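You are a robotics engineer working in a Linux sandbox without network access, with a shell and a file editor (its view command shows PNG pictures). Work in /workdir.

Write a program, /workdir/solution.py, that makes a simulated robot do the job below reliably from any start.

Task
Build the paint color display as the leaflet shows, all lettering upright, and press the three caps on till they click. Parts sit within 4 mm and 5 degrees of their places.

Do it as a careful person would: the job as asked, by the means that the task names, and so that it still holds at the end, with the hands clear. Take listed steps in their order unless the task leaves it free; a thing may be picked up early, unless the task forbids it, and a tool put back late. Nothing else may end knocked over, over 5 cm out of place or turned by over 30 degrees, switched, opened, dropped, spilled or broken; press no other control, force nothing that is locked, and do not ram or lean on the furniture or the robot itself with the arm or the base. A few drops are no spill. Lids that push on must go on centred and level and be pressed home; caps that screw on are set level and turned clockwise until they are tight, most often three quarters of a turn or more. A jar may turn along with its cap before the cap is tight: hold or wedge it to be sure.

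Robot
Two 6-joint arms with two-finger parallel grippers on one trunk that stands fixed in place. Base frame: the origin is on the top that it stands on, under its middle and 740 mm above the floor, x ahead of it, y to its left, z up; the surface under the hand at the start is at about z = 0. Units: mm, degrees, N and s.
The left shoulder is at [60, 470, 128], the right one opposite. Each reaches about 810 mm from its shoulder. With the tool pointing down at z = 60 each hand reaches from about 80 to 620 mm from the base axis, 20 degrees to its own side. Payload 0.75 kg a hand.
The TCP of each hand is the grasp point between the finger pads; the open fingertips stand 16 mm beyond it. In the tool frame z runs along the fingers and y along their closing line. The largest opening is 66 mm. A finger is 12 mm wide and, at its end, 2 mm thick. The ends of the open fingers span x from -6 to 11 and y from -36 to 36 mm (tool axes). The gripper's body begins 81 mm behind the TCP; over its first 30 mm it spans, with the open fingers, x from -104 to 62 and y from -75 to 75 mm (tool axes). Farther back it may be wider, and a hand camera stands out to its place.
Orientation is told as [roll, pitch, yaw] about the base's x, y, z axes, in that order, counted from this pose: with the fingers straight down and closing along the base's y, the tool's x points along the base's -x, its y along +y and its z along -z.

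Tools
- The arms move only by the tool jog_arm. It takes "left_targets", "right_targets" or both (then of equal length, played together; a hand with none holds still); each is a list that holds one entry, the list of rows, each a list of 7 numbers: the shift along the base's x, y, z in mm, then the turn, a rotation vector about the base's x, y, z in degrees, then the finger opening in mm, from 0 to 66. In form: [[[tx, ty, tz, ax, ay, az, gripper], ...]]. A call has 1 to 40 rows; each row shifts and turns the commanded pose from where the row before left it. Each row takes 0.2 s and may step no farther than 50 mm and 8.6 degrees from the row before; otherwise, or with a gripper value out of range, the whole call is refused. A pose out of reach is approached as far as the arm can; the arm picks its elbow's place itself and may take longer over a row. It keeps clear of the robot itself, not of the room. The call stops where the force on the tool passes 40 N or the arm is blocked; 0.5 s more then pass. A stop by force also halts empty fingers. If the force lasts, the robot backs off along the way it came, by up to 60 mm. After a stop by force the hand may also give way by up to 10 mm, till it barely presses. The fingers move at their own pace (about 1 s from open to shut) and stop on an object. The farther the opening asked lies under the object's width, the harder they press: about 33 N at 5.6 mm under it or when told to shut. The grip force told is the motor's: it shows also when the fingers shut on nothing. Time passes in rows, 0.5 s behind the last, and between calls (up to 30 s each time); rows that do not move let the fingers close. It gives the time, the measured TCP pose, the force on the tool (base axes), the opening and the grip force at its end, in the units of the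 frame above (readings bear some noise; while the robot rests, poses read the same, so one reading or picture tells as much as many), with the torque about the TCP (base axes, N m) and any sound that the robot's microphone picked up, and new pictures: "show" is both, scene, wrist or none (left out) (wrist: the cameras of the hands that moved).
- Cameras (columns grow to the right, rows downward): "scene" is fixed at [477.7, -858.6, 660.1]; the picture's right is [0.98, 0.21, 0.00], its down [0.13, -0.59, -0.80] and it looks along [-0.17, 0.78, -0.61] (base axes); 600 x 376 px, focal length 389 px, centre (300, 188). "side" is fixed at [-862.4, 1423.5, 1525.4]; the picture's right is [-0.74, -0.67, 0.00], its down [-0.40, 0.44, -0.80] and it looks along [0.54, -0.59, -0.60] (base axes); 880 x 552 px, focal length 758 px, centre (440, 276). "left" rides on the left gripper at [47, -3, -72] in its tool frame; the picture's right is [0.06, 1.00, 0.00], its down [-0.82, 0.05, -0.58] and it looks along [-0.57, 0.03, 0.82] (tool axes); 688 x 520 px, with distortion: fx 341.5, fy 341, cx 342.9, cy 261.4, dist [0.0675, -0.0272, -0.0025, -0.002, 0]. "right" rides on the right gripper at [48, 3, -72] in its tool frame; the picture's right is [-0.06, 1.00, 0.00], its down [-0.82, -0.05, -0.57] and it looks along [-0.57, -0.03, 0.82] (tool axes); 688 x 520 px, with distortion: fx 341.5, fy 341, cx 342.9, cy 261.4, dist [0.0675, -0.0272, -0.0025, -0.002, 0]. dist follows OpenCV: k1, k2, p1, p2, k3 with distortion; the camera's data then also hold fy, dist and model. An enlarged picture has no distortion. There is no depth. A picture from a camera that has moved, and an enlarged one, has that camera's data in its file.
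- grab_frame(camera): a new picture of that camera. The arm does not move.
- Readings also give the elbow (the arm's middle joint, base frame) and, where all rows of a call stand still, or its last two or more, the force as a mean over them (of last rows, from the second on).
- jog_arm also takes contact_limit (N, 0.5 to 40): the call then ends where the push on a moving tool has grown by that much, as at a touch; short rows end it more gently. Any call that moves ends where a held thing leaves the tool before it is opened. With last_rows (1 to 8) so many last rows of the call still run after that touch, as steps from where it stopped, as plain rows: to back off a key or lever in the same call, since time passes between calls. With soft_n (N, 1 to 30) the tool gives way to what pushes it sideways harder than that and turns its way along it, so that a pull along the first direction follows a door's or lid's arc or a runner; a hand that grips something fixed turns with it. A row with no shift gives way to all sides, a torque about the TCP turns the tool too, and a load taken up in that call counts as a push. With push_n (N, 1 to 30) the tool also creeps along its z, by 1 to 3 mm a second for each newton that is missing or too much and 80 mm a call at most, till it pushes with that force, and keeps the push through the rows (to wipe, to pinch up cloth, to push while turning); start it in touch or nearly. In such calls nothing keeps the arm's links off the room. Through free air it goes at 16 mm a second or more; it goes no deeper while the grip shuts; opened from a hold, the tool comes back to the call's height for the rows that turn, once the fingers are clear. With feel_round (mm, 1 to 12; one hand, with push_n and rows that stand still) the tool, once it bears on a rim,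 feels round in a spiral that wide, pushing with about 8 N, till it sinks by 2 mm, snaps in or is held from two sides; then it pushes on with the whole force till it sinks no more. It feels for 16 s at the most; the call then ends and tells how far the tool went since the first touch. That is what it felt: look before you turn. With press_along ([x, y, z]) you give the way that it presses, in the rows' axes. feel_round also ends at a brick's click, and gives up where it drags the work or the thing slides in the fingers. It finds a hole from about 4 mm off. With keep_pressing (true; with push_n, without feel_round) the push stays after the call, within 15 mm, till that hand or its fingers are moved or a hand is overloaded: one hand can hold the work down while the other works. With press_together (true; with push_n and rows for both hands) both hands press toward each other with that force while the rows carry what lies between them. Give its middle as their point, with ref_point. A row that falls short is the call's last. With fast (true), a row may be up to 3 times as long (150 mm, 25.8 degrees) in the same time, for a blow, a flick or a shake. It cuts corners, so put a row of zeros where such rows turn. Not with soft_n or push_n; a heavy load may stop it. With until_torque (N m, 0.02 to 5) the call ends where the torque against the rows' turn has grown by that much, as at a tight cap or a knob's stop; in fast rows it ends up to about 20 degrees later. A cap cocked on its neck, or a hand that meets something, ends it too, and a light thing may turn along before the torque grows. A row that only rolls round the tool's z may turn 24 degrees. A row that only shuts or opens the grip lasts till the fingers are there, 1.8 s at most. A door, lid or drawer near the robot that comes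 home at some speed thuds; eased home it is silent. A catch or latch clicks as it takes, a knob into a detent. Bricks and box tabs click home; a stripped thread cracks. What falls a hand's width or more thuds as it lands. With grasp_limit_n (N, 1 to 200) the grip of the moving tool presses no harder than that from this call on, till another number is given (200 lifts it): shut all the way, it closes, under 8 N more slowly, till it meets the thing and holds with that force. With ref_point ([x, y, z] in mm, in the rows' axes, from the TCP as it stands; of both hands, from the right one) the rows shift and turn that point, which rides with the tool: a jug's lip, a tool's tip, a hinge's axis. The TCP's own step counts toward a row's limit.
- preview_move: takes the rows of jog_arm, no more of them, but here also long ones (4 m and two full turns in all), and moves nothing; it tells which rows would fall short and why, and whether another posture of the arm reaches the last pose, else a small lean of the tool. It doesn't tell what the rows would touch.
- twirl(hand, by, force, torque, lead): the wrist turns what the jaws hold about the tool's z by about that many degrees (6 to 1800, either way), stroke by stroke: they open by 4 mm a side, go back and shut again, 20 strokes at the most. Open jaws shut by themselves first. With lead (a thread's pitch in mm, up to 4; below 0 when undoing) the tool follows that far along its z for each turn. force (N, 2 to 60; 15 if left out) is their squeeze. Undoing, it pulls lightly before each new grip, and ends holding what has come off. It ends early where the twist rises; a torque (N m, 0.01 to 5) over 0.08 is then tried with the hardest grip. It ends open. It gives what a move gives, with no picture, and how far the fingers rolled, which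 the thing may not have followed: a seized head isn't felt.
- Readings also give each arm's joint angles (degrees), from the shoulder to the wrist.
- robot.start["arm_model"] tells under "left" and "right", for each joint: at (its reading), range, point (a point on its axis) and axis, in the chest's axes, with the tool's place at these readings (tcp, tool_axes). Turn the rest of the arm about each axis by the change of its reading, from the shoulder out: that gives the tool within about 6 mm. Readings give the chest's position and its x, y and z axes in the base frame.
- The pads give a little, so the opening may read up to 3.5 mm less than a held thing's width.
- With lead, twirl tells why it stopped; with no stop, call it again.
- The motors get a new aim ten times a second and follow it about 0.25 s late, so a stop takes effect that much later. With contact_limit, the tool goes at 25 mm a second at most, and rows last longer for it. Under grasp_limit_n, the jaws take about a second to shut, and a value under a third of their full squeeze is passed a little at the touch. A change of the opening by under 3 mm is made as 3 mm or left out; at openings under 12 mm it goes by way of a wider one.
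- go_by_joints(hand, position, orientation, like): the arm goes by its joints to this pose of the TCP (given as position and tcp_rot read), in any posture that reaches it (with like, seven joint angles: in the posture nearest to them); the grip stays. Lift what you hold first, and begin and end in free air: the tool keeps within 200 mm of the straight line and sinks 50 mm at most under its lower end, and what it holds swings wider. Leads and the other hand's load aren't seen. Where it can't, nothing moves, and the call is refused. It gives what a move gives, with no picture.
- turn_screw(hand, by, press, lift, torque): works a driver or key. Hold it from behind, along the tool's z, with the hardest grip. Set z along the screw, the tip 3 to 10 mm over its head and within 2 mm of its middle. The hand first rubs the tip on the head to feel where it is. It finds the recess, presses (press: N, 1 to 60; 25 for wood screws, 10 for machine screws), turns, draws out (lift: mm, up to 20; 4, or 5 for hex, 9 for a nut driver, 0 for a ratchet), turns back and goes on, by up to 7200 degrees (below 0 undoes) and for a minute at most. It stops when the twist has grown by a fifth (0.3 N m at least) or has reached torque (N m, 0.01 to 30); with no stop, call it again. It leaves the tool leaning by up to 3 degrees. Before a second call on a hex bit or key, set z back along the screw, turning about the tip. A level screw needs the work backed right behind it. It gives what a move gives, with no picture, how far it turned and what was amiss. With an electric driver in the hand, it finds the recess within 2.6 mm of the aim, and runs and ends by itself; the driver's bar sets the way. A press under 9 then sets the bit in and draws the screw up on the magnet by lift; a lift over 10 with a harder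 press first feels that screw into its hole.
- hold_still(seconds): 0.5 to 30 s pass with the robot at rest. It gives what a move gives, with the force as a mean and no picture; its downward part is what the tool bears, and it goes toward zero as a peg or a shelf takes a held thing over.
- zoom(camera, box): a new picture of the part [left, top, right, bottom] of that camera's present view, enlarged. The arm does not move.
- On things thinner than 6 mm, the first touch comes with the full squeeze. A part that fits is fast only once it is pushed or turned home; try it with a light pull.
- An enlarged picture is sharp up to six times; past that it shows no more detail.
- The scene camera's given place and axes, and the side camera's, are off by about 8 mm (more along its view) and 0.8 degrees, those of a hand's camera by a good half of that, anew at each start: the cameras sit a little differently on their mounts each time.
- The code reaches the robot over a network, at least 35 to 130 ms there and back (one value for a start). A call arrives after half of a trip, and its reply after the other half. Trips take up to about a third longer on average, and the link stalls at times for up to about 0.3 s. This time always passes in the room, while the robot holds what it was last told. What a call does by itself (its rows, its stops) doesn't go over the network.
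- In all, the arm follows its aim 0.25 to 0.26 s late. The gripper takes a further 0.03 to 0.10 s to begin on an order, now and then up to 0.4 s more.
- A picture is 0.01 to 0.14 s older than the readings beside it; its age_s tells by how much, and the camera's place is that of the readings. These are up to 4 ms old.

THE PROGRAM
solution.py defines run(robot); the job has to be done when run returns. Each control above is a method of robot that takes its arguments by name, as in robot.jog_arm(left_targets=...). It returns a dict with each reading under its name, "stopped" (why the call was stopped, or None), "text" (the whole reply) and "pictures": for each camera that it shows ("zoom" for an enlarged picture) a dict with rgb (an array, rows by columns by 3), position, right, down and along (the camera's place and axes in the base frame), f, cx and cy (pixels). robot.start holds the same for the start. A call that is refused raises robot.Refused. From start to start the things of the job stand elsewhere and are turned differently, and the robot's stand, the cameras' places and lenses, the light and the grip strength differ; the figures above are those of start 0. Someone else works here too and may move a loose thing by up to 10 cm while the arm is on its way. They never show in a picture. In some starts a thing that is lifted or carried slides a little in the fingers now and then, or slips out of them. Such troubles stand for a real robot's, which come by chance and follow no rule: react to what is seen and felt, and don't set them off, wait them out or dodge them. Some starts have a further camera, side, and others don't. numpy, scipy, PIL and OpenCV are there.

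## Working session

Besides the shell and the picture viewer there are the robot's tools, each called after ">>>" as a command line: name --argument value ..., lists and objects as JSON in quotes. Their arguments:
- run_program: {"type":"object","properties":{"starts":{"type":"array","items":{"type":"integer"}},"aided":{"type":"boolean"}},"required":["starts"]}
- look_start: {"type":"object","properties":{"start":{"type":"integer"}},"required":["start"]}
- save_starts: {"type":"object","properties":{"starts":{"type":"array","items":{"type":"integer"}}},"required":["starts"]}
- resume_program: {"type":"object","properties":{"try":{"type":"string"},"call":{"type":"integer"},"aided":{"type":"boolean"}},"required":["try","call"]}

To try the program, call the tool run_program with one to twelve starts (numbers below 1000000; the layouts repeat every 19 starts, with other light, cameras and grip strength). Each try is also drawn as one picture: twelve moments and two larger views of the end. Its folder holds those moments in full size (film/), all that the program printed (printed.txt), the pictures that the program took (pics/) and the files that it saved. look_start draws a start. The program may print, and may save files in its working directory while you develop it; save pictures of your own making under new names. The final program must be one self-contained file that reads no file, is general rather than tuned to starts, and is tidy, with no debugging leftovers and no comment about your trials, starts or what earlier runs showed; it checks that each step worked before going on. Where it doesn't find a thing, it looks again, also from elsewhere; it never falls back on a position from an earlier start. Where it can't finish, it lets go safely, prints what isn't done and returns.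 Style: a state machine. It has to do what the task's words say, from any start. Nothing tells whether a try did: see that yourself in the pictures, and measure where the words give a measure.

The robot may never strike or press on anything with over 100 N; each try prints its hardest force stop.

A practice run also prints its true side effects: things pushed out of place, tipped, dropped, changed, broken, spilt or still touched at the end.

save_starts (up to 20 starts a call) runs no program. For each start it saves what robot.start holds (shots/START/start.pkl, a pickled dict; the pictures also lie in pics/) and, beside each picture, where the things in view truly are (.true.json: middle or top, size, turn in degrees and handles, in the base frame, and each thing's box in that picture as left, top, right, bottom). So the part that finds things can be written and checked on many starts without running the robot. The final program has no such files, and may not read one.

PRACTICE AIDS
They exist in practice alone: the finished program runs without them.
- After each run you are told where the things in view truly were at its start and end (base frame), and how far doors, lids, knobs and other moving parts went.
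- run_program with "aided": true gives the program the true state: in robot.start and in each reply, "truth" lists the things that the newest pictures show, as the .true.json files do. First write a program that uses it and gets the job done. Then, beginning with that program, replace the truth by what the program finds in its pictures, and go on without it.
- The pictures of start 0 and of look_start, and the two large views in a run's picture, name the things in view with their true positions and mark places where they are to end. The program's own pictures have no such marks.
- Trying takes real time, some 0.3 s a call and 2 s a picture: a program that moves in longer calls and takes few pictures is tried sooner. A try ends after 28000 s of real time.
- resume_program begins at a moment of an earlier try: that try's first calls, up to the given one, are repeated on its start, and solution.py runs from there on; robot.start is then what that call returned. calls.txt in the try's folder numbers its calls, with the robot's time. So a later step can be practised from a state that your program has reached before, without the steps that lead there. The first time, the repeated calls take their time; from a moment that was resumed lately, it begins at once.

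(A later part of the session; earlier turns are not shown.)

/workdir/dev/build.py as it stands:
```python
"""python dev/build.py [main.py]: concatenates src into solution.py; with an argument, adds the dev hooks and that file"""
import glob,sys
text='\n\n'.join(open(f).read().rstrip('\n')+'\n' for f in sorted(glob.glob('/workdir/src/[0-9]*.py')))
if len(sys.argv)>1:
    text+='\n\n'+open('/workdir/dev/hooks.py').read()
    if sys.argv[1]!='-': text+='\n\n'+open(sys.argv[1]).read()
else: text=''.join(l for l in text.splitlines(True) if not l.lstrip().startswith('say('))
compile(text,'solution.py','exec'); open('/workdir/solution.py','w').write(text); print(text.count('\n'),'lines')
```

View /tmp/m.png

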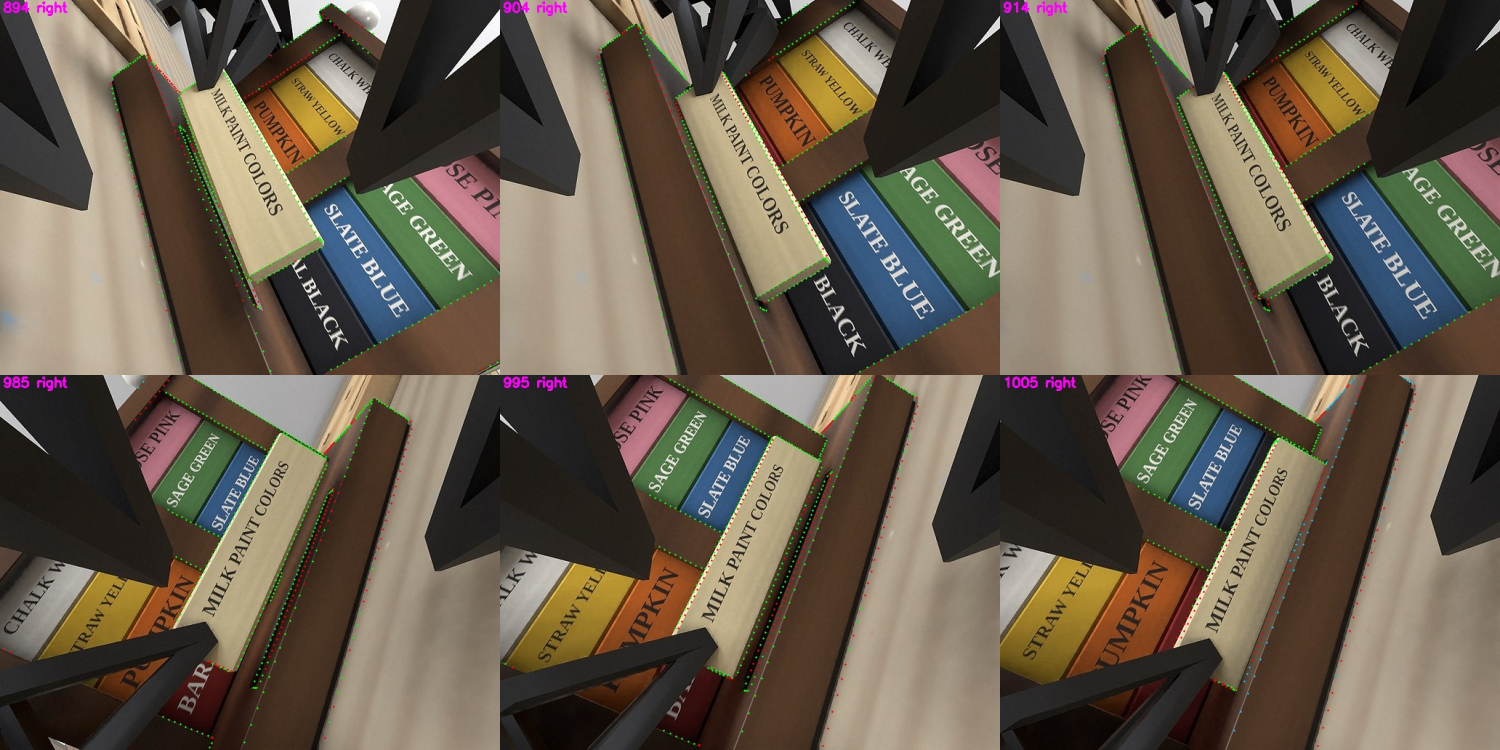

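```bash
cd /workdir; wc -l src/*; cat dev/b.sh; cat dev/ed.py; cat src/60_motion*
```

```text
    26 src/00_head.py
   135 src/10_geometry.py
    99 src/20_kinematics.py
   185 src/30_shapes.py
   173 src/40_belief.py
   161 src/50_vision.py
   147 src/55_finding.py
   219 src/57_eyes.py
   185 src/60_motion.py
    77 src/70_space.py
   261 src/75_planning.py
   157 src/80_skills.py
   274 src/85_handling.py
   196 src/90_job.py
  2295 total
#!/bin/bash
# dev/b.sh [stop] [run call]: dev build
cd /workdir
R=None; [ -n "$2" ] && R="'/workdir/runs/$2/state/$(printf %04d $3).pkl'"
(echo "STOP=${1:-99}; RESUME=$R"; cat dev/main.py $EXP) > /tmp/main.py; python dev/build.py /tmp/main.py
def sub(p,a,b):
    p=p if p.startswith('/') else __import__('glob').glob(f'/workdir/src/{p}*')[0]
    s=open(p).read(); assert s.count(a)==1,(p,a,s.count(a)); open(p,'w').write(s.replace(a,b))
def cut(p,a,b,new):
    p=__import__('glob').glob(f'/workdir/src/{p}*')[0]; s=open(p).read(); i=s.index(a); j=s.index(b,i) if b else len(s); open(p,'w').write(s[:i]+new+s[j:])
# ---------------------------------------------------------------------------- moving the arms

class Arms:
    """Moves the arms along paths of joint readings.

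    Friction holds each joint short of its aim, so the aim leads by an amount that depends on
    the way the joint turns.  The amounts are trimmed as the arm is seen to move.
    """

    def __init__(self, robot, belief):
        self.robot, self.belief = robot, belief
        self.reading = robot.start
        self.aim = dict(belief.joints)
        self.anchored = dict.fromkeys(HANDS, False)
        self.way = {hand: np.zeros(6, int) for hand in HANDS}
        self.trim = {hand: np.zeros((2, 6)) for hand in HANDS}
        self.grip = dict.fromkeys(HANDS, OPEN)
        self.heard = ""

    def _take(self, reply):
        self.reading = reply
        self.heard += str(reply.get("heard") or "")
        for hand in HANDS:
            self.belief.take_joints(hand, read_joints(reply, hand))
            self.belief.opening[hand] = reply[hand + "_gripper_width"]

    def _lead(self, hand, q, way):
        """How far the aim has to lie beyond each joint for it to turn up (1) or down (0)."""
        reach = UPPER_ARM * np.sin(q[1] + BEND) + FOREARM * np.sin(q[1] + q[2])
        leads = np.array([[-0.13, -0.0056 * (reach - 70), -0.55, -0.13, -0.16, -0.2],
                          [0.15, -0.002 * (reach - 300), -0.03, 0.18, 0.14, 0.2]]) * DEG
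        return (leads + self.trim[hand])[way, np.arange(6)]

    def _play(self, hand, aims, **options):
        """Sends aims as rows; raises a Setback if the robot does not go through with them."""
        rows, T = [], forward(hand, self.aim[hand])
        for aim in aims:
            before, T = T, forward(hand, aim)
            step, spin = T[:3, 3] - before[:3, 3], unrot(T[:3, :3] @ before[:3, :3].T) / DEG
            parts = int(max(np.linalg.norm(step) / 49, np.linalg.norm(spin) / 8.5)) + 1
            rows += [[*(step / parts).tolist(), *(spin / parts).tolist(), float(self.grip[hand])]] * parts
        for first in range(0, len(rows), 40):
            self._take(self.robot.jog_arm(**{hand + "_targets": [rows[first:first + 40]]}, **options))
            trouble = self.reading["stopped"] or next((key for key in self.reading if "out of reach" in key), None)
            if trouble:
                self.aim[hand], self.anchored[hand] = self.belief.joints[hand], False
                raise Setback(f"the {hand} arm stopped: {trouble}")
        self.aim[hand] = aims[-1]

    def anchor(self, hand):
        """Makes the robot's commanded pose known, by giving it outright.  For free air."""
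        if self.anchored[hand]:
            return
        aim = self.belief.joints[hand] + self._lead(hand, self.belief.joints[hand], np.ones(6, int)) / 2
        T = forward(hand, aim)
        R = T[:3, :3] @ DOWN
        angles = np.degrees([np.arctan2(R[2, 1], R[2, 2]), -np.arcsin(R[2, 0]), np.arctan2(R[1, 0], R[0, 0])])
        try:
            self._take(self.robot.go_by_joints(hand=hand, position=T[:3, 3].tolist(), orientation=angles.tolist(),
                                               like=list(self.reading[hand + "_joint angles"])))
        except self.robot.Refused:
            return
        self.aim[hand], self.anchored[hand] = aim, True

    def _aims(self, hand, path, here):
        """The aims for a path; a joint that turns round first gets time to take up its slack."""
        aims, way = [], self.way[hand]
        for q in path:
            turned = np.where(abs(q - here) > 1e-4, q > here, way).astype(int)
            if not aims and (turned != way).any():
                aims += [here + 0.85 * self._lead(hand, here, turned) + 0.15 * self._lead(hand, here, way)] * 2
            way, here = turned, q
            aims.append(q + self._lead(hand, q, way))
        self.way[hand] = way
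        return aims + aims[-1:] * 2

    def follow(self, hand, path, free=True):
        """Goes through joint readings, one for each row.  In free air the leads are trimmed."""
        start = self.belief.joints[hand]
        self._play(hand, self._aims(hand, path, start))
        if free and self.anchored[hand]:
            late = path[-1] - path[len(path) * 3 // 4 - 1] if len(path) > 1 else path[-1] - start
            clear = (abs(late) > 0.25 * DEG) & ((late > 0) == self.way[hand])
            short = np.clip(path[-1] - self.belief.joints[hand], -0.5 * DEG, 0.5 * DEG)
            self.trim[hand][self.way[hand], np.arange(6)] += 0.25 * short * clear

    def sweep(self, hand, corners, pace):
        """Goes straight in the joints from corner to corner, by at most `pace` mm a row."""
        path, here = [], self.belief.joints[hand]
        for corner in corners:
            shares = np.linspace(0, 1, 9)
            poses = [forward(hand, here + s * (corner - here)) for s in shares]
            far, turned = np.max([apart(a, b) for a, b in zip(poses, poses[1:])], 0) * 8
            count = int(1.3 * max(far / pace, turned / (8 * DEG))) + 2
            t = np.arange(1, count + 1) / count
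            path += [here + s * (corner - here) for s in t - 0.3 * np.sin(2 * np.pi * t) / (2 * np.pi)] + [corner]
            here = corner
        self.follow(hand, path[:-1])

    def line(self, hand, start, goal, pace):
        """The joint readings along a straight line of the tool."""
        step, spin = goal[:3, 3] - start[:3, 3], unrot(start[:3, :3].T @ goal[:3, :3])
        count = int(max(np.linalg.norm(step) / pace, np.linalg.norm(spin) / (0.4 * pace * DEG))) + 1
        path = [self.belief.joints_for(hand, pose(start[:3, :3] @ rot(spin * s), start[:3, 3] + step * s))
                for s in np.arange(1, count + 1) / count]
        if min(joint_room(q) for q in path) < -4 * DEG:
            raise Setback(f"the {hand} arm cannot reach that far")
        return path

    def slide(self, hand, goal, pace=8.0, free=True):
        self.follow(hand, self.line(hand, self.belief.tool(hand), goal, pace), free)

    def _nudge(self, hand, change, extra=0.0):
        """Turns some joints a little; the aims of the others go to where friction holds them."""
        here = self.belief.joints[hand]
        self.way[hand] = np.where(change == 0, self.way[hand], change > 0).astype(int)
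        middle = (self._lead(hand, here, np.zeros(6, int)) + self._lead(hand, here, np.ones(6, int))) / 2
        aim = here + np.where(change == 0, middle, change + self._lead(hand, here, self.way[hand]) + extra)
        self._play(hand, [(aim + self.aim[hand]) / 2, aim, aim])

    def relax(self, hand):
        self._nudge(hand, np.zeros(6))

    def _swung(self, hand, points, height):
        """The joint readings, with the shoulder turned till the tool's points are at a height."""
        q = self.belief.joints[hand].copy()
        for _ in range(3):
            _, _, tool, axes, pivots = self.belief.true_links(hand, q)
            middle = apply(tool, points).mean(0)
            q[1] += (height - middle[2]) / np.cross(axes[1], middle - pivots[1])[2]
        return q

    def swing(self, hand, points, height):
        """Raises or lowers points of the tool by the shoulder alone, which keeps them in line."""
        self._nudge(hand, self._swung(hand, points, height) - self.belief.joints[hand])

    def align(self, hand, goal, points, within, tries=8):
        """Corrects the other joints till a swing brings the tool's points onto the goal's.

        The joints move by jerks, so the wrist's, with their short levers, do most of it.
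        """
        wanted, extra, level = apply(goal, points), np.zeros(6), apply(self.belief.tool(hand), points)[:, 2].mean()
        for attempt in range(tries + 1):
            _, _, tool, axes, pivots = self.belief.true_links(hand, self._swung(hand, points, wanted[:, 2].mean()))
            at = apply(tool, points)
            miss = np.linalg.norm((wanted - at) * [1, 1, 0.5], axis=1).max()
            tilt = unrot(goal[:3, :3] @ tool[:3, :3].T)
            if (miss < within and np.linalg.norm(tilt) < 1.2 * DEG) or attempt == tries:
                return miss
            J = np.cross(axes[:, None], at - pivots[:, None]).reshape(6, -1).T / np.sqrt(len(points))
            J, error = np.vstack([J, 25 * axes.T]), np.r_[(wanted - at).ravel() / np.sqrt(len(points)), 25 * tilt]
            lever = np.linalg.norm(J, axis=0) * [1, 0, 1, 1, 1, 1]
            best = (np.inf, None)
            for chosen in itertools.product((False, True), repeat=5):
                moving = np.array([chosen[0], True, *chosen[1:]])
                change = np.zeros(6)
                change[moving] = np.linalg.solve(J[:, moving].T @ J[:, moving] + 100 * np.eye(moving.sum()),
                                                 J[:, moving].T @ error)
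                cost = ((J @ change - error) ** 2).sum() + ((0.07 * DEG * lever[moving]) ** 2).sum()
                if any(chosen) and cost < best[0]:
                    best = (cost, change)
            change, before = best[1], self.belief.joints[hand]
            change[1] = self._keep_height(hand, points, change, level)
            extra *= np.sign(extra) == np.sign(change)
            self._nudge(hand, change, extra)
            extra += np.clip(0.6 * (before + change - self.belief.joints[hand]), -0.1 * DEG, 0.1 * DEG) * (change != 0)

    def _keep_height(self, hand, points, change, level):
        """The shoulder's turn that keeps the points near a level while the other joints change."""
        _, _, tool, axes, pivots = self.belief.true_links(hand)
        middle = apply(tool, points).mean(0)
        rise = np.cross(axes, middle - pivots)[:, 2]
        gained = middle[2] - level + rise @ change - rise[1] * change[1]
        return 0.0 if -2 < gained < 3 else -gained / rise[1]

    def push(self, hand, force):
        """Presses straight down for a few seconds."""
        self._play(hand, [self.aim[hand]] * 14, push_n=force, press_along=[0, 0, -1])
        self.aim[hand], self.anchored[hand] = self.belief.joints[hand], False

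    def set_grip(self, hand, opening):
        """Opens or shuts the fingers and returns the opening that they come to."""
        self.grip[hand] = opening
        self._play(hand, [self.aim[hand]] * 2)
        return self.belief.opening[hand]
```

```bash
cd /workdir; cat src/85_handling*
```

```text
# ---------------------------------------------------------------------------- handling the parts

class Worker(Scout):
    """Picks, passes, sets down, inserts and presses; raises a Setback where that does not work."""

    def examine(self, hand, thing):
        """Measures a loose or held part with a hand's camera; says whether it was made out."""
        belief, eyes = self.belief, self.eyes
        if thing.parent in HANDS:
            seen = eyes.review(eyes.wide(hand), thing)
        else:
            scan, unseen = eyes.study(hand)
            seen = thing not in unseen and eyes.review(scan, thing)
        scan = eyes.close(hand, apply(belief.where(thing), thing.shape.skin[0]), 15)
        seen = scan and eyes.track(scan, thing) or seen
        if seen and thing.parent is None:
            eyes.settle(thing)
        if seen and scan and thing.kind in LETTERED:
            eyes.read_upright(scan, thing)
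        return seen and thing not in eyes.unread

    def _stand_off(self, hand, thing, tool):
        """Goes to where the hand's camera sees a part from behind the pose for taking it."""
        belief, space = self.belief, Space(self.belief, hand, other_arm=thing.parent in HANDS)
        points = apply(inv(tool) @ belief.where(thing), thing.shape.skin[0])
        backs = [tool @ shift([share * np.clip(points[:, 0].max() - 32, 0, 95), 0, -BACK]) for share in (1, 0.5, 0)]
        back = next((T for T in backs if space.cost(T, 38.0) < 3), backs[-1])
        self.make_room(hand, [tool, back])
        q = belief.joints_for(hand, back)
        self.go_with(hand, back, next((wide for wide in (OPEN, 50.0) if q is not None and space.clearance(q, wide) > 10), 38.0))

    def _locate(self, hand, thing):
        """Looks at a part from other sides, and gives it up for lost if it does not show."""
        used = [self.belief.where(self.belief.camera[hand])[:3, 3]]
        for _ in range(2):
            if self.watch_thing(hand, thing, used) and self.examine(hand, thing):
                return
        holder = thing.parent
        if holder not in (None, self.plinth, *HANDS) and holder in self.eyes.study(hand)[1]:
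            for lost in self.belief.things:
                lost.known &= holder not in (lost, lost.parent)
        elif holder not in HANDS:
            self.belief.lose(thing)
        raise Setback(f"the {thing.name} is not where it was")

    def take(self, thing, hold):
        """Grips a part that rests somewhere or is in the other hand, unless it has moved too far."""
        belief, arms, hand, grip = self.belief, self.arms, hold.hand, hold.grip
        planned, giver, opening = belief.where(thing) @ grip.tool @ hold.skew, thing.parent, grip.width + hold.spare

        def moved():
            far, turned = apart(planned, belief.where(thing) @ grip.tool @ hold.skew)
            return far > 14 or turned > 12 * DEG

        if giver in HANDS:
            belief.loosen(thing, in_own_axes(spread([1.5, 0.1, 1.5], [0.2, 2.5, 0.2]), thing.local))
        self._stand_off(hand, thing, planned)
        if not self.examine(hand, thing):
            self._locate(hand, thing)
            if not moved():
                self._stand_off(hand, thing, planned)
                self.examine(hand, thing)
        if moved():
            return
        tool, pad = belief.where(thing) @ grip.tool @ hold.skew, PAD[None, :3, 3]
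        arms.set_grip(hand, opening)
        corners = [belief.tool(hand), tool @ shift(Z * -55), tool @ shift(Z * -24), shift(Z * 4) @ tool]
        legs = [arms.line(hand, *corners[k:k + 2], pace) for k, pace in enumerate((14, 9, 5))]
        if hold.spare < SPARE or not np.allclose(hold.skew, np.eye(4)):
            arms.follow(hand, legs[0] + legs[1])
            arms.align(hand, corners[2], pad, 0.8)
            arms.slide(hand, corners[3], 3)
        else:
            arms.follow(hand, sum(legs, []))
        if apart(belief.tool(hand), corners[3])[0] > 7:
            raise Setback(f"the {hand} hand met something on its way to the {thing.name}")
        arms.align(hand, tool, pad, 1.2, tries=3)
        arms.swing(hand, pad, (tool @ PAD)[2, 3])
        miss = untwist(inv(belief.tool(hand) @ inv(hold.skew)) @ belief.where(thing) @ grip.tool)
        width = arms.set_grip(hand, 0.0)
        if not grip.width - 4.5 < width < grip.width + 2:
            arms.set_grip(hand, opening)
            raise Setback(f"the fingers missed the {thing.name}")
        local = twist(miss * [1, 0, 1, 0, 1, 0]) @ inv(grip.tool)    # the fingers centre and square it
        belief.put(thing, hand, local, in_own_axes(spread([1.0, 0.15, 1.0], [0.4, 2.0, 0.4]), local))
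        thing.width = width
        if giver in HANDS:
            arms.set_grip(giver, belief.opening[giver] + SPARE)
            arms.slide(giver, belief.tool(giver) @ shift(Z * -50), 8, free=False)
        else:
            self.lift(hand, 38.0)

    def note_losses(self):
        """Gives up for lost what has slipped out of the fingers."""
        for thing in self.parts:
            if thing.parent in HANDS and self.belief.opening[thing.parent] < thing.width - 3:
                print(f"the {thing.name} has slipped out")
                self.belief.lose(thing)

    def back_off(self):
        """Gets both hands free of whatever they are touching or close to."""
        for hand in HANDS:
            if self.held(hand):
                self.lift(hand)
            elif Space(self.belief, hand).clearance(self.belief.joints[hand], self.belief.opening[hand]) < 8:
                self.withdraw(hand)

    def set_down(self, thing, spot):
        belief, arms, hand = self.belief, self.arms, thing.parent
        tool, pad = spot @ inv(thing.local), PAD[None, :3, 3]
        self.make_room(hand, [tool])
        self.go(hand, shift(Z * 35) @ tool)
        arms.slide(hand, shift(Z * 5) @ tool, 6)
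        arms.align(hand, tool, pad, 3.0, tries=2)
        arms.swing(hand, pad, (tool @ PAD)[2, 3] - 3)
        arms.relax(hand)
        rested = shift((belief.where(thing) - spot)[:3, 3] * [1, 1, 0]) @ spot
        arms.set_grip(hand, belief.opening[hand] + SPARE)
        belief.put(thing, None, rested, in_own_axes(spread([2.5, 2.5, 0.3], [0.2, 0.2, 2.5]), rested))
        self.withdraw(hand)

    def _guides(self, seat):
        return [post.thing for post in seat.posts] or [self.plinth]

    def _tip_doubt(self, seat, thing):
        """The covariance of a held part's tips against its guides, along the table's axes."""
        R, guides, total = self.belief.where(thing)[:3, :3], self._guides(seat), np.zeros((3, 3))
        for tip, guide in zip(seat.tips, (guides[0], guides[-1])):
            J = R @ adjoint(shift(-tip))[:3]
            total += J @ self.belief.doubt(thing, guide) @ J.T / len(seat.tips)
        return total

    def _mouths(self, seat):
        return apply(shift(Z * seat.entry) @ seat.pose(self.belief, self.plinth), seat.tips)

    def _track_display(self, scan):
        """Tracks plinth, posts and rail; says whether any of them was seen."""
        frame = [self.plinth] + [seat.thing for seat in self.seats if seat.thing and seat.kind in ("post", "rail")]
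        return any([self.eyes.track(scan, thing) for thing in frame])

    def sight(self, camera, seat, thing):
        """Measures a held part and the display in enlarged views; says whether both were seen."""
        belief, seen = self.belief, False
        T, mouths = belief.where(thing), self._mouths(seat)
        cuts = [np.vstack([apply(T, thing.shape.skin[0]), mouths])]
        if thing.kind == "post" and camera in HANDS:
            cuts.append(np.vstack([apply(T, seat.tips), mouths]))
        for points in cuts:
            scan = self.eyes.close(camera, points, 28)
            if scan:
                seen |= all([self._track_display(scan), self.eyes.review(scan, thing)])
        return seen

    def _measure(self, hand, seat, thing, more):
        """Looks from several sides till a held part is well known against its guides."""
        belief, watcher, used = self.belief, OTHER[hand], []
        seen = int(self.sight(self.fixed_cameras[0], seat, thing))
        for attempt in range(4):
            sizes, ways = np.linalg.eigh(self._tip_doubt(seat, thing) * np.outer([1, 1, 0.5], [1, 1, 0.5]))
            if attempt >= 2 and seen >= 2 and sizes[-1] < 0.7 ** 2:
                break
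            points = np.vstack([apply(belief.where(thing), [*seat.tips, (0, 0, 0)]), self._mouths(seat)])
            if self.watch(watcher, points, np.outer(ways[:, -1], ways[:, -1]), used, more):
                if self.sight(watcher, seat, thing):
                    seen += 1
                else:
                    self.eyes.study(watcher)
        if not seen:
            raise Setback(f"the {seat.name} is not seen over its place")

    def insert(self, thing, seat):
        """Brings a held part over its seat, lines it up, lowers it into its guides and lets go."""
        belief, arms, hand = self.belief, self.arms, thing.parent

        def tool_at(offset):
            return seat.pose(belief, self.plinth) @ shift(offset) @ spin @ inv(thing.local)

        def tips():
            return apply(thing.local, seat.tips)

        def height():
            return (apply(belief.tool(hand), tips()) - self._mouths(seat))[:, 2].mean() + seat.entry

        planner, gripped = Planner(belief, self.plinth, thing), thing.local
        _, spin, release = planner.placing(seat, hand, planner.picks()[0].grip)
        poses, arms.heard = [tool_at(seat.hover), tool_at(Z * release)], ""
        self.make_room(hand, poses)
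        self.go(hand, poses[0])
        belief.loosen(thing, in_own_axes(spread([1.0, 0.05, 1.0], [0.1, 2.0, 0.1]), thing.local))
        self._measure(hand, seat, thing, [self.reach_boxes(hand, poses)])
        far, turned = untwist(gripped @ inv(thing.local)).reshape(2, 3)
        if np.linalg.norm(far) > 5 or np.linalg.norm(turned) > 6 * DEG:
            raise Setback(f"the {seat.name} has slid in the fingers")
        if apart(belief.tool(hand), tool_at(seat.hover))[0] > 25:
            raise Setback(f"the place for the {seat.name} has moved")
        if seat.clear > seat.entry:
            arms.align(hand, tool_at(Z * seat.clear), tips(), 1.0)
        arms.slide(hand, tool_at(Z * (seat.entry + 7)), 4)
        arms.align(hand, tool_at(Z * seat.entry), tips(), 0.8)
        self.sight(OTHER[hand], seat, thing)
        miss = arms.align(hand, tool_at(Z * seat.entry), tips(), 0.45)
        say('aligned', round(miss, 2), 'h', round(height() - seat.entry, 1), 'sd', np.sqrt(np.diag(self._tip_doubt(seat, thing))))
        arms.swing(hand, tips(), self._mouths(seat)[0, 2] - 7)
        self.sight(OTHER[hand], seat, thing)
        say('seen: depth', round(seat.entry - height(), 1), untwist(inv(seat.pose(belief, self.plinth) @ spin) @ belief.where(thing)) / [1, 1, 1, DEG, DEG, DEG])
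        if seat.entry - height() < 3:
            raise Setback(f"the {seat.name} did not enter")
        arms.slide(hand, shift(Z * ((release or -4) - height())) @ belief.tool(hand), 3, free=False)
        say('down: height', round(height(), 1), 'release', release)
        if seat.kind == "cap":
            self._snap(hand)
        elif not release and height() > 2.5:
            arms.push(hand, 8)
        if height() > seat.entry - 5:
            raise Setback(f"the {seat.name} does not go down")
        arms.relax(hand)
        arms.set_grip(hand, belief.opening[hand] + 1.5 + seat.play)
        belief.put(thing, self.plinth, inv(belief.where(self.plinth)) @ seat.pose(belief, self.plinth) @ spin,
                   spread([0.5, 0.5, 0.5], [0.7, 0.7, 1.0]))
        self.withdraw(hand)

    @property
    def clicked(self):
        return "snap" in self.arms.heard

    def _snap(self, hand):
        """Presses down, harder each time, till a cap is heard to click."""
        for force in (10, 16, 22, 28):
            if not self.clicked:
                self.arms.push(hand, force)

    def _home(self, thing, seat):
        """The seat's pose in the plinth's frame, turned the way that the part is."""
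        T = inv(self.belief.where(self.plinth)) @ seat.pose(self.belief, self.plinth)
        return min((T @ spin for spin in seat.turns()), key=lambda home: apart(home, thing.local)[1])

    def offset(self, thing, seat):
        """The shift and turn of a part from its seat."""
        return untwist(inv(self._home(thing, seat)) @ thing.local)

    def behold(self, thing, seat, watcher):
        """Looks for a part in its guides, at any height; says whether it is there."""
        belief, used, coloured = self.belief, [], 0
        places = [shift(Z * height) @ self._home(thing, seat) for height in np.arange(0, seat.entry + 5, 5)]
        for attempt, hand in enumerate([watcher] * 3 + [OTHER[watcher]]):
            if attempt and not self.watch_thing(hand, thing, used):
                continue
            scan = self.eyes.close(hand, apply(belief.where(thing), thing.shape.skin[0]), 35)
            if scan and (self._track_display(scan) or attempt):
                if self.eyes.find_among(scan, thing, places):
                    return True
                filled, shown = scan.fill(thing, belief.where(self.plinth) @ places[0])
                coloured += filled > 0.85 and shown > 0.5
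        return coloured >= 2

    def press(self, thing, seat):
        """Presses a part home with the shut fingertips, on its higher end; gives the hand used."""
        belief, arms, offset = self.belief, self.arms, self.offset(thing, seat)
        T, size = belief.where(thing), thing.shape.size
        along = -np.sign(offset[4]) * min(size[0] / 2 - 22, 60) * (abs(offset[4]) > DEG and seat.kind != "cap")
        spot = apply(T, [along, 0, size[2] / 2])
        hand, tool = Planner(belief, self.plinth, thing).pressing(spot, 8)
        tip = FINGERTIP[None, :3, 3]
        self.make_room(hand, [tool])
        self.go_with(hand, shift(Z * 25) @ tool, 0.0)
        arms.slide(hand, shift(Z * 6) @ tool, 5)
        arms.align(hand, tool, tip, 0.8)
        arms.swing(hand, tip, spot[2] - 2)
        if seat.kind == "cap":
            self._snap(hand)
        else:
            arms.slide(hand, shift(Z * -10) @ belief.tool(hand), 2, free=False)
        self.withdraw(hand)
        return hand
```

```bash
cd /workdir; cat src/90_job* src/80_skills*
```

```text
# ---------------------------------------------------------------------------- the state machine

class Job:
    """Each state is a method that does one step and returns the next state."""

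    PATIENCE = 14    # how many tries and setbacks one part may cost

    def __init__(self, robot):
        self.robot, self.worker = robot, Worker(robot)
        self.belief, self.plinth, self.seats = self.worker.belief, self.worker.plinth, self.worker.seats
        self.plan, self.watcher = None, None
        self.strays, self.failed, self.effort = [], [], collections.Counter()
        self.state = self.survey

    def run(self):
        while self.state:
            try:
                self.state = self.state()
            except (Setback, self.robot.Refused) as trouble:
                print(trouble)
                self.state = {self.let_go: self.finish, self.finish: self.report}.get(self.state, self.recover)

    @property
    def seat(self):
        """The first seat that is still empty."""
        return next((seat for seat in self.seats if seat.thing is None), None)

    def _loose(self):
        seated = [seat.thing for seat in self.seats]
        return [thing for thing in self.worker.parts if thing.known and thing not in seated]

    def _held(self):
        return self.worker.held("left") or self.worker.held("right")

    def _planner(self, thing, **options):
        return Planner(self.belief, self.plinth, thing, failed=self.failed, **options)

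    def _later(self, thing):
        """A planner for the time when the display has grown to where a part is due."""
        due = max(k for k, seat in enumerate(self.seats) if seat.name == thing.name)
        T = self.belief.where(self.plinth)
        return self._planner(thing, more=[SHAPES[seat.kind].boxes.at(T @ seat.place) for seat in self.seats[:due]])

    def _aside(self, thing):
        return self._later(thing).aside(self._planner(thing).picks())

    @staticmethod
    def _ease(planner):
        return min([hold.cost for hold in planner.picks()], default=50.0)

    def _hindrance(self, thing):
        """A loose part that rests on the given one, or else keeps the fingers from it."""
        boxes = thing.shape.boxes.at(self.belief.where(thing))
        near = {other: other.shape.boxes.at(self.belief.where(other)) for other in self._loose()
                if other is not thing and other.kind != "post"}
        for other, its in near.items():
            if its.centre[0, 2] > boxes.centre[0, 2] + 3 and its.gap(boxes.at(shift(Z * 12))) < -2:
                return other
        if self.plan.cost > 12:
            ease = self._ease(self._planner(thing))
            return next((other for other, its in near.items() if its.gap(boxes, 60) < 60
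                         and self._ease(self._planner(thing, without=[other])) < ease - 3), None)
        return None

    # -- the states

    def survey(self):
        self.worker.survey()
        for _ in range(2):
            if not all(thing.known for thing in self.belief.things):
                self.worker.survey(again=True)
        self.belief.surveyed = True
        return self.look_ahead if self.plinth.known else self.let_go

    def look_ahead(self):
        """Notes the parts that the growing display would hem in."""
        plinth = self.plinth.shape.boxes.at(self.belief.where(self.plinth))
        for thing in self._loose():
            if thing.kind != "post" and thing.shape.boxes.at(self.belief.where(thing)).gap(plinth, 100) < 100:
                if self._ease(self._later(thing)) > max(self._ease(self._planner(thing)) + 1.5, 3.0):
                    self.strays.append(thing)
        return self.choose

    def choose(self):
        """Decides what to do next, from what the hands hold and which seat is next."""
        self.worker.note_losses()
        seat, held = self.seat, self._held()
        if seat is None:
            return self.finish
        if self.effort["tries"] > self.PATIENCE:
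            return self.let_go
        due = [thing for thing in self._loose() if thing.name == seat.name]
        if held:
            self.plan = self._planner(held).plan(seat) if held in due and held not in self.strays else self._aside(held)
        elif not due or self.effort["searches"] < 1 and not all(thing.known for thing in self.belief.things):
            return self.search
        elif self.strays:
            self.plan = self._aside(self.strays[0])
            if self.plan.cost == np.inf or not self.plan.thing.known:
                self.strays.pop(0)
                return self.choose
        else:
            self.plan = min((self._planner(thing).plan(seat) for thing in due), key=lambda plan: plan.cost)
        hindrance = None if held else self._hindrance(self.plan.thing)
        if hindrance and self.effort[hindrance] < 2:
            self.effort[hindrance] += 1
            self.strays.insert(0, hindrance)
            return self.choose
        if self.plan.cost == np.inf:
            raise Setback(f"no way to move the {self.plan.thing.name}")
        return {"seat": self.insert, "air": self.hand_over, "table": self.set_down}[self.plan.way] if held else self.pick

    def search(self):
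        self.effort.update(searches=1, tries=3)
        for thing in self.belief.things:
            if not thing.known and thing.parent is None and thing.local[:3, 3].any():
                self.worker.search_round(thing)
        if not all(thing.known for thing in self.belief.things):
            self.worker.survey(again=True)
        return self.choose

    def pick(self):
        self.effort["tries"] += 1
        self.worker.take(self.plan.thing, self.plan.first)
        return self.choose

    def hand_over(self):
        self.effort["tries"] += 1
        giver = self.plan.first
        self.worker.make_room(giver.hand, [self.plan.place @ giver.grip.tool])
        self.worker.go(giver.hand, self.plan.place @ giver.grip.tool)
        self.worker.take(self.plan.thing, self.plan.second)
        return self.choose

    def set_down(self):
        self.worker.set_down(self.plan.thing, self.plan.place)
        if self.plan.thing in self.strays:
            self.strays = [thing for thing in self.strays if thing is not self.plan.thing]
            self.effort["tries"] -= 1
        return self.choose

    def insert(self):
        self.watcher = OTHER[self.plan.thing.parent]
        self.worker.insert(self.plan.thing, self.seat)
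        return self.check

    def check(self):
        """A cap has to have clicked; any other part has to be seen in its seat."""
        seat, thing, worker = self.seat, self.plan.thing, self.worker
        if not (seat.kind == "cap" and worker.clicked):
            if not worker.behold(thing, seat, self.watcher):
                self.belief.lose(thing)
                raise Setback(f"the {seat.name} is not in its place")
            offset = worker.offset(thing, seat)
            say('CHECK', offset / [1, 1, 1, DEG, DEG, DEG])
            if seat.kind == "cap" or np.linalg.norm(offset[:3]) > 3 or np.linalg.norm(offset[3:]) > 4 * DEG:
                self.effort.update(tries=1, presses=1)
                print(f"the {seat.name} is not home yet")
                return self.press if seat.kind != "post" and self.effort["presses"] % 3 else self.choose
        seat.thing, self.failed, self.effort = thing, [], collections.Counter()
        return self.choose

    def press(self):
        self.watcher = OTHER[self.worker.press(self.plan.thing, self.seat)]
        return self.check

    def recover(self):
        """After a setback: notes what was lost, gets the hands free, and shuns the hold that failed."""
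        self.effort["tries"] += 1
        if self.effort["tries"] > self.PATIENCE + 2:
            return self.let_go
        if self.plan and self.plan.first:
            self.failed.append(self.plan.second if self.plan.way == "air" and self._held() else self.plan.first)
        self.worker.note_losses()
        self.worker.back_off()
        return self.choose if self.belief.surveyed else self.survey

    def let_go(self):
        """Puts down what is still held."""
        held = self._held()
        plan = held and self._aside(held)
        if plan and plan.cost < np.inf:
            self.worker.set_down(held, plan.place)
        return self.finish

    def finish(self):
        self.worker.park()
        return self.report

    def report(self):
        missing = [seat.name for seat in self.seats if seat.thing is None]
        print("not done: " + ", ".join(missing) if missing else "the display is built")


def run(robot):
    Job(robot).run()
# ---------------------------------------------------------------------------- getting about and looking

SURVEY = [(220, 60, 300, 10, 0), (330, 130, 290, 8, 0), (120, 170, 300, 12, -80), (130, 290, 310, 22, 0),
          (280, 300, 300, 15, 0), (260, 500, 300, 17, 20), (430, 470, 280, 14, 0), (430, 280, 270, 5, 0)]
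PARK = {hand: pose(DOWN, [250, 430 * SIDE[hand], 300]) for hand in HANDS}


class Scout:
    """Moves the arms through free space and brings their cameras to bear."""

    def __init__(self, robot):
        self.belief = belief = Belief(robot.start)
        self.plinth, _, holder, _ = (belief.add(name, name) for name in ("plinth", "tray", "holder", "leaflet"))
        self.seats = leaflet_steps()
        self.parts = [belief.add(seat.name, seat.kind)
                      for seat in sorted(self.seats, key=lambda seat: -SHAPES[seat.kind].size.max())]
        for k, post in enumerate(part for part in self.parts if part.kind == "post"):
            belief.put(post, holder, shift([(k - 1) * HOLDER_PITCH, HOLDER_ROW, 93 - HOLDER_TOP]),
                       spread([0.7, 0.7, 0.3], [0.5, 0.5, 1.0]))
            post.known = False
        self.arms, self.eyes = Arms(robot, belief), Eyes(robot, belief)
        self.fixed_cameras = [camera for camera in belief.camera if camera not in HANDS]
        self.rng = np.random.default_rng(0)

    def held(self, hand):
        return next((thing for thing in self.parts if thing.parent == hand), None)

    def go(self, hand, T):
        """Takes a clear way to a pose of the tool."""
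        belief, goal, opening = self.belief, self.belief.joints_for(hand, T), self.belief.opening[hand]
        if joint_room(goal) < -3 * DEG:
            raise Setback(f"the {hand} arm cannot reach that far")
        if abs(goal - belief.joints[hand]).max() < 0.5 * DEG:
            return
        try:
            corners = Space(belief, hand).route(goal, opening, thorough=False)
        except Setback:
            if T is not PARK[hand] and not self.held(OTHER[hand]):
                self.go(OTHER[hand], PARK[OTHER[hand]])
            corners = Space(belief, hand).route(goal, opening)
        tight = min(Space(belief, hand).clearance(q, opening) for q in (belief.joints[hand], goal)) < 8
        self.arms.anchor(hand)
        self.arms.sweep(hand, corners, 20 if tight else 30 if self.held(hand) else 45)
        self.arms.relax(hand)

    def go_with(self, hand, T, opening):
        """Goes to a pose with an empty hand and sets its opening, at whichever end is the safe one."""
        if opening < self.belief.opening[hand] - 1.5:
            self.arms.set_grip(hand, opening)
        self.go(hand, T)
        if opening > self.belief.opening[hand] + 1.5:
            self.arms.set_grip(hand, opening)

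    def park(self):
        for hand in sorted(HANDS, key=lambda hand: -self.belief.tool(hand)[1, 3] * SIDE[hand]):
            self.go(hand, PARK[hand])

    def reach_boxes(self, hand, poses):
        joints = [self.belief.joints_for(hand, T) for T in poses]
        return Boxes.join(self.belief.arm_boxes(hand, q, OPEN) for q in joints if q is not None)

    def make_room(self, hand, poses):
        """Parks the idle arm if it is close to where the other one is going to work."""
        other = OTHER[hand]
        if not self.held(other) and self.reach_boxes(hand, poses).gap(self.belief.arm_boxes(other), 60) < 60:
            self.go(other, PARK[other])

    def withdraw(self, hand):
        """Backs an empty hand away from what is near it, by the way that leaves most room."""
        belief, tool = self.belief, self.belief.tool(hand)
        space, best = Space(belief, hand), (-np.inf, None)
        for way in (-tool[:3, 2], Z, unit(Z - tool[:3, 2])):
            least = np.inf
            for far in (8, 16, 25, 35, 45, 55, 65, 75):
                q = belief.joints_for(hand, shift(way * far) @ tool)
                if joint_room(q) < -3 * DEG:
                    break
                room = space.clearance(q, belief.opening[hand])
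                least = min(least, room)
                if far >= 25:
                    best = max(best, (least + 0.3 * min(room, 20) - 0.02 * far, way * far), key=lambda entry: entry[0])
        if best[1] is not None:
            self.arms.slide(hand, shift(best[1]) @ tool, 8, free=False)

    def lift(self, hand, least=0.0):
        """Raises a held part until it is free of its guides."""
        belief, tool, space = self.belief, self.belief.tool(hand), Space(self.belief, hand)
        goals = [shift(Z * height) @ tool for height in np.arange(least, 170, 10)]
        goal = next((T for T in goals if space.load.at(T).gap(space.solids) > 6), goals[0])
        if apart(tool, goal)[0] > 1:
            self.arms.slide(hand, goal, 5, free=False)

    def survey(self, again=False):
        """Looks over the table with all cameras; a second time from other poses, till all is found."""
        belief = self.belief
        self.park()
        for camera in self.fixed_cameras if again else []:
            self.eyes.study(camera)
        for hand in ("right", "left"):
            for place in SURVEY:
                x, y, z, pitch, yaw = self.rng.normal(place, np.array([30, 30, 10, 6, 25]) * again)
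                T = pose(rot(Z * yaw * SIDE[hand] * DEG) @ rot(Y * pitch * DEG) @ DOWN, [x, y * SIDE[hand], z])
                if not (again and all(thing.known for thing in belief.things)) and Space(belief, hand).cost(T, OPEN) < np.inf:
                    self.go_with(hand, T, OPEN)
                    self.eyes.study(hand, calibrating=True)
            self.go(hand, PARK[hand])
        for camera in [] if again else self.fixed_cameras:
            self.eyes.study(camera, calibrating=True)

    def search_round(self, thing):
        """Looks at the table round the place where a thing was last known to be."""
        points, used = np.array([[*self.belief.where(thing)[:2, 3], 25]]), []
        for hand in sorted(HANDS, key=lambda hand: -points[0, 1] * SIDE[hand]) * 2:
            if not thing.known and self.watch(hand, points, np.diag([1, 1, 0]), used):
                self.eyes.study(hand)

    def _viewpoints(self, hand, points, shunned, used, more):
        """Poses from which a hand's camera sees the points anew, and across the shunned directions."""
        belief, target, options = self.belief, points.mean(0), []
        things, robot = belief.thing_boxes(), Boxes.join([belief.arm_boxes(OTHER[hand]), MAST])
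        for azimuth, elevation, far in itertools.product(np.arange(0, 360, 20) * DEG, np.array([12, 28, 45, 62]) * DEG,
                                                         (200, 270, 360, 470)):
            ray = -rot(Z * azimuth) @ rot(Y * -elevation) @ X
            eye, level = target - far * ray, unit(np.cross(Z, ray))
            shown = 1 - (things.hide(eye, points, 16) | robot.hide(eye, points, 3)).mean()
            worth = shown ** 2 * (1.1 - ray @ shunned @ ray) * 450 / (far + 250)
            worth *= np.prod([0.5 for place in used if ray @ unit(target - place) > 0.9])
            for slant, roll in itertools.product((12 * DEG, 27 * DEG), np.arange(0, 360, 60) * DEG):
                R = rot(ray * roll) @ np.c_[np.cross(level, ray), level, ray] @ rot(Y * slant)
                T = pose(R, eye - R @ belief.mount[hand][:3, 3])
                q = inverse(hand, T)
                if joint_room(q) > 4 * DEG:
                    options.append((worth - 0.03 * (strain(q) + abs(q - belief.joints[hand]).max()), T))
        space = Space(belief, hand, more=more)
        for _, T in sorted(options, key=lambda option: -option[0])[:600]:
            q = belief.joints_for(hand, T)
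            if joint_room(q) > 0 and space.clearance(q, OPEN) > 22:
                yield T

    def watch(self, hand, points, shunned, used, more=()):
        """Brings a hand's camera to bear on some points and notes its place; says whether it could."""
        belief = self.belief
        for T in itertools.islice(self._viewpoints(hand, points, shunned, used, more), 0, 12, 3):
            try:
                Space(belief, hand).route(belief.joints_for(hand, T), belief.opening[hand], thorough=False)
            except Setback:
                continue
            self.go_with(hand, T, OPEN)
            used.append(belief.where(belief.camera[hand])[:3, 3])
            return True
        return False

    def watch_thing(self, hand, thing, used):
        """Brings a hand's camera to bear on a thing's broad side."""
        T = self.belief.where(thing)
        shunned = T[:3, :3] @ np.diag([0, 0, 1] if thing.kind == "post" else [1, 0, 0.6]) @ T[:3, :3].T
        return self.watch(hand, apply(T, thing.shape.skin[0][:12]), shunned * (thing.kind != "cap"), used)
```

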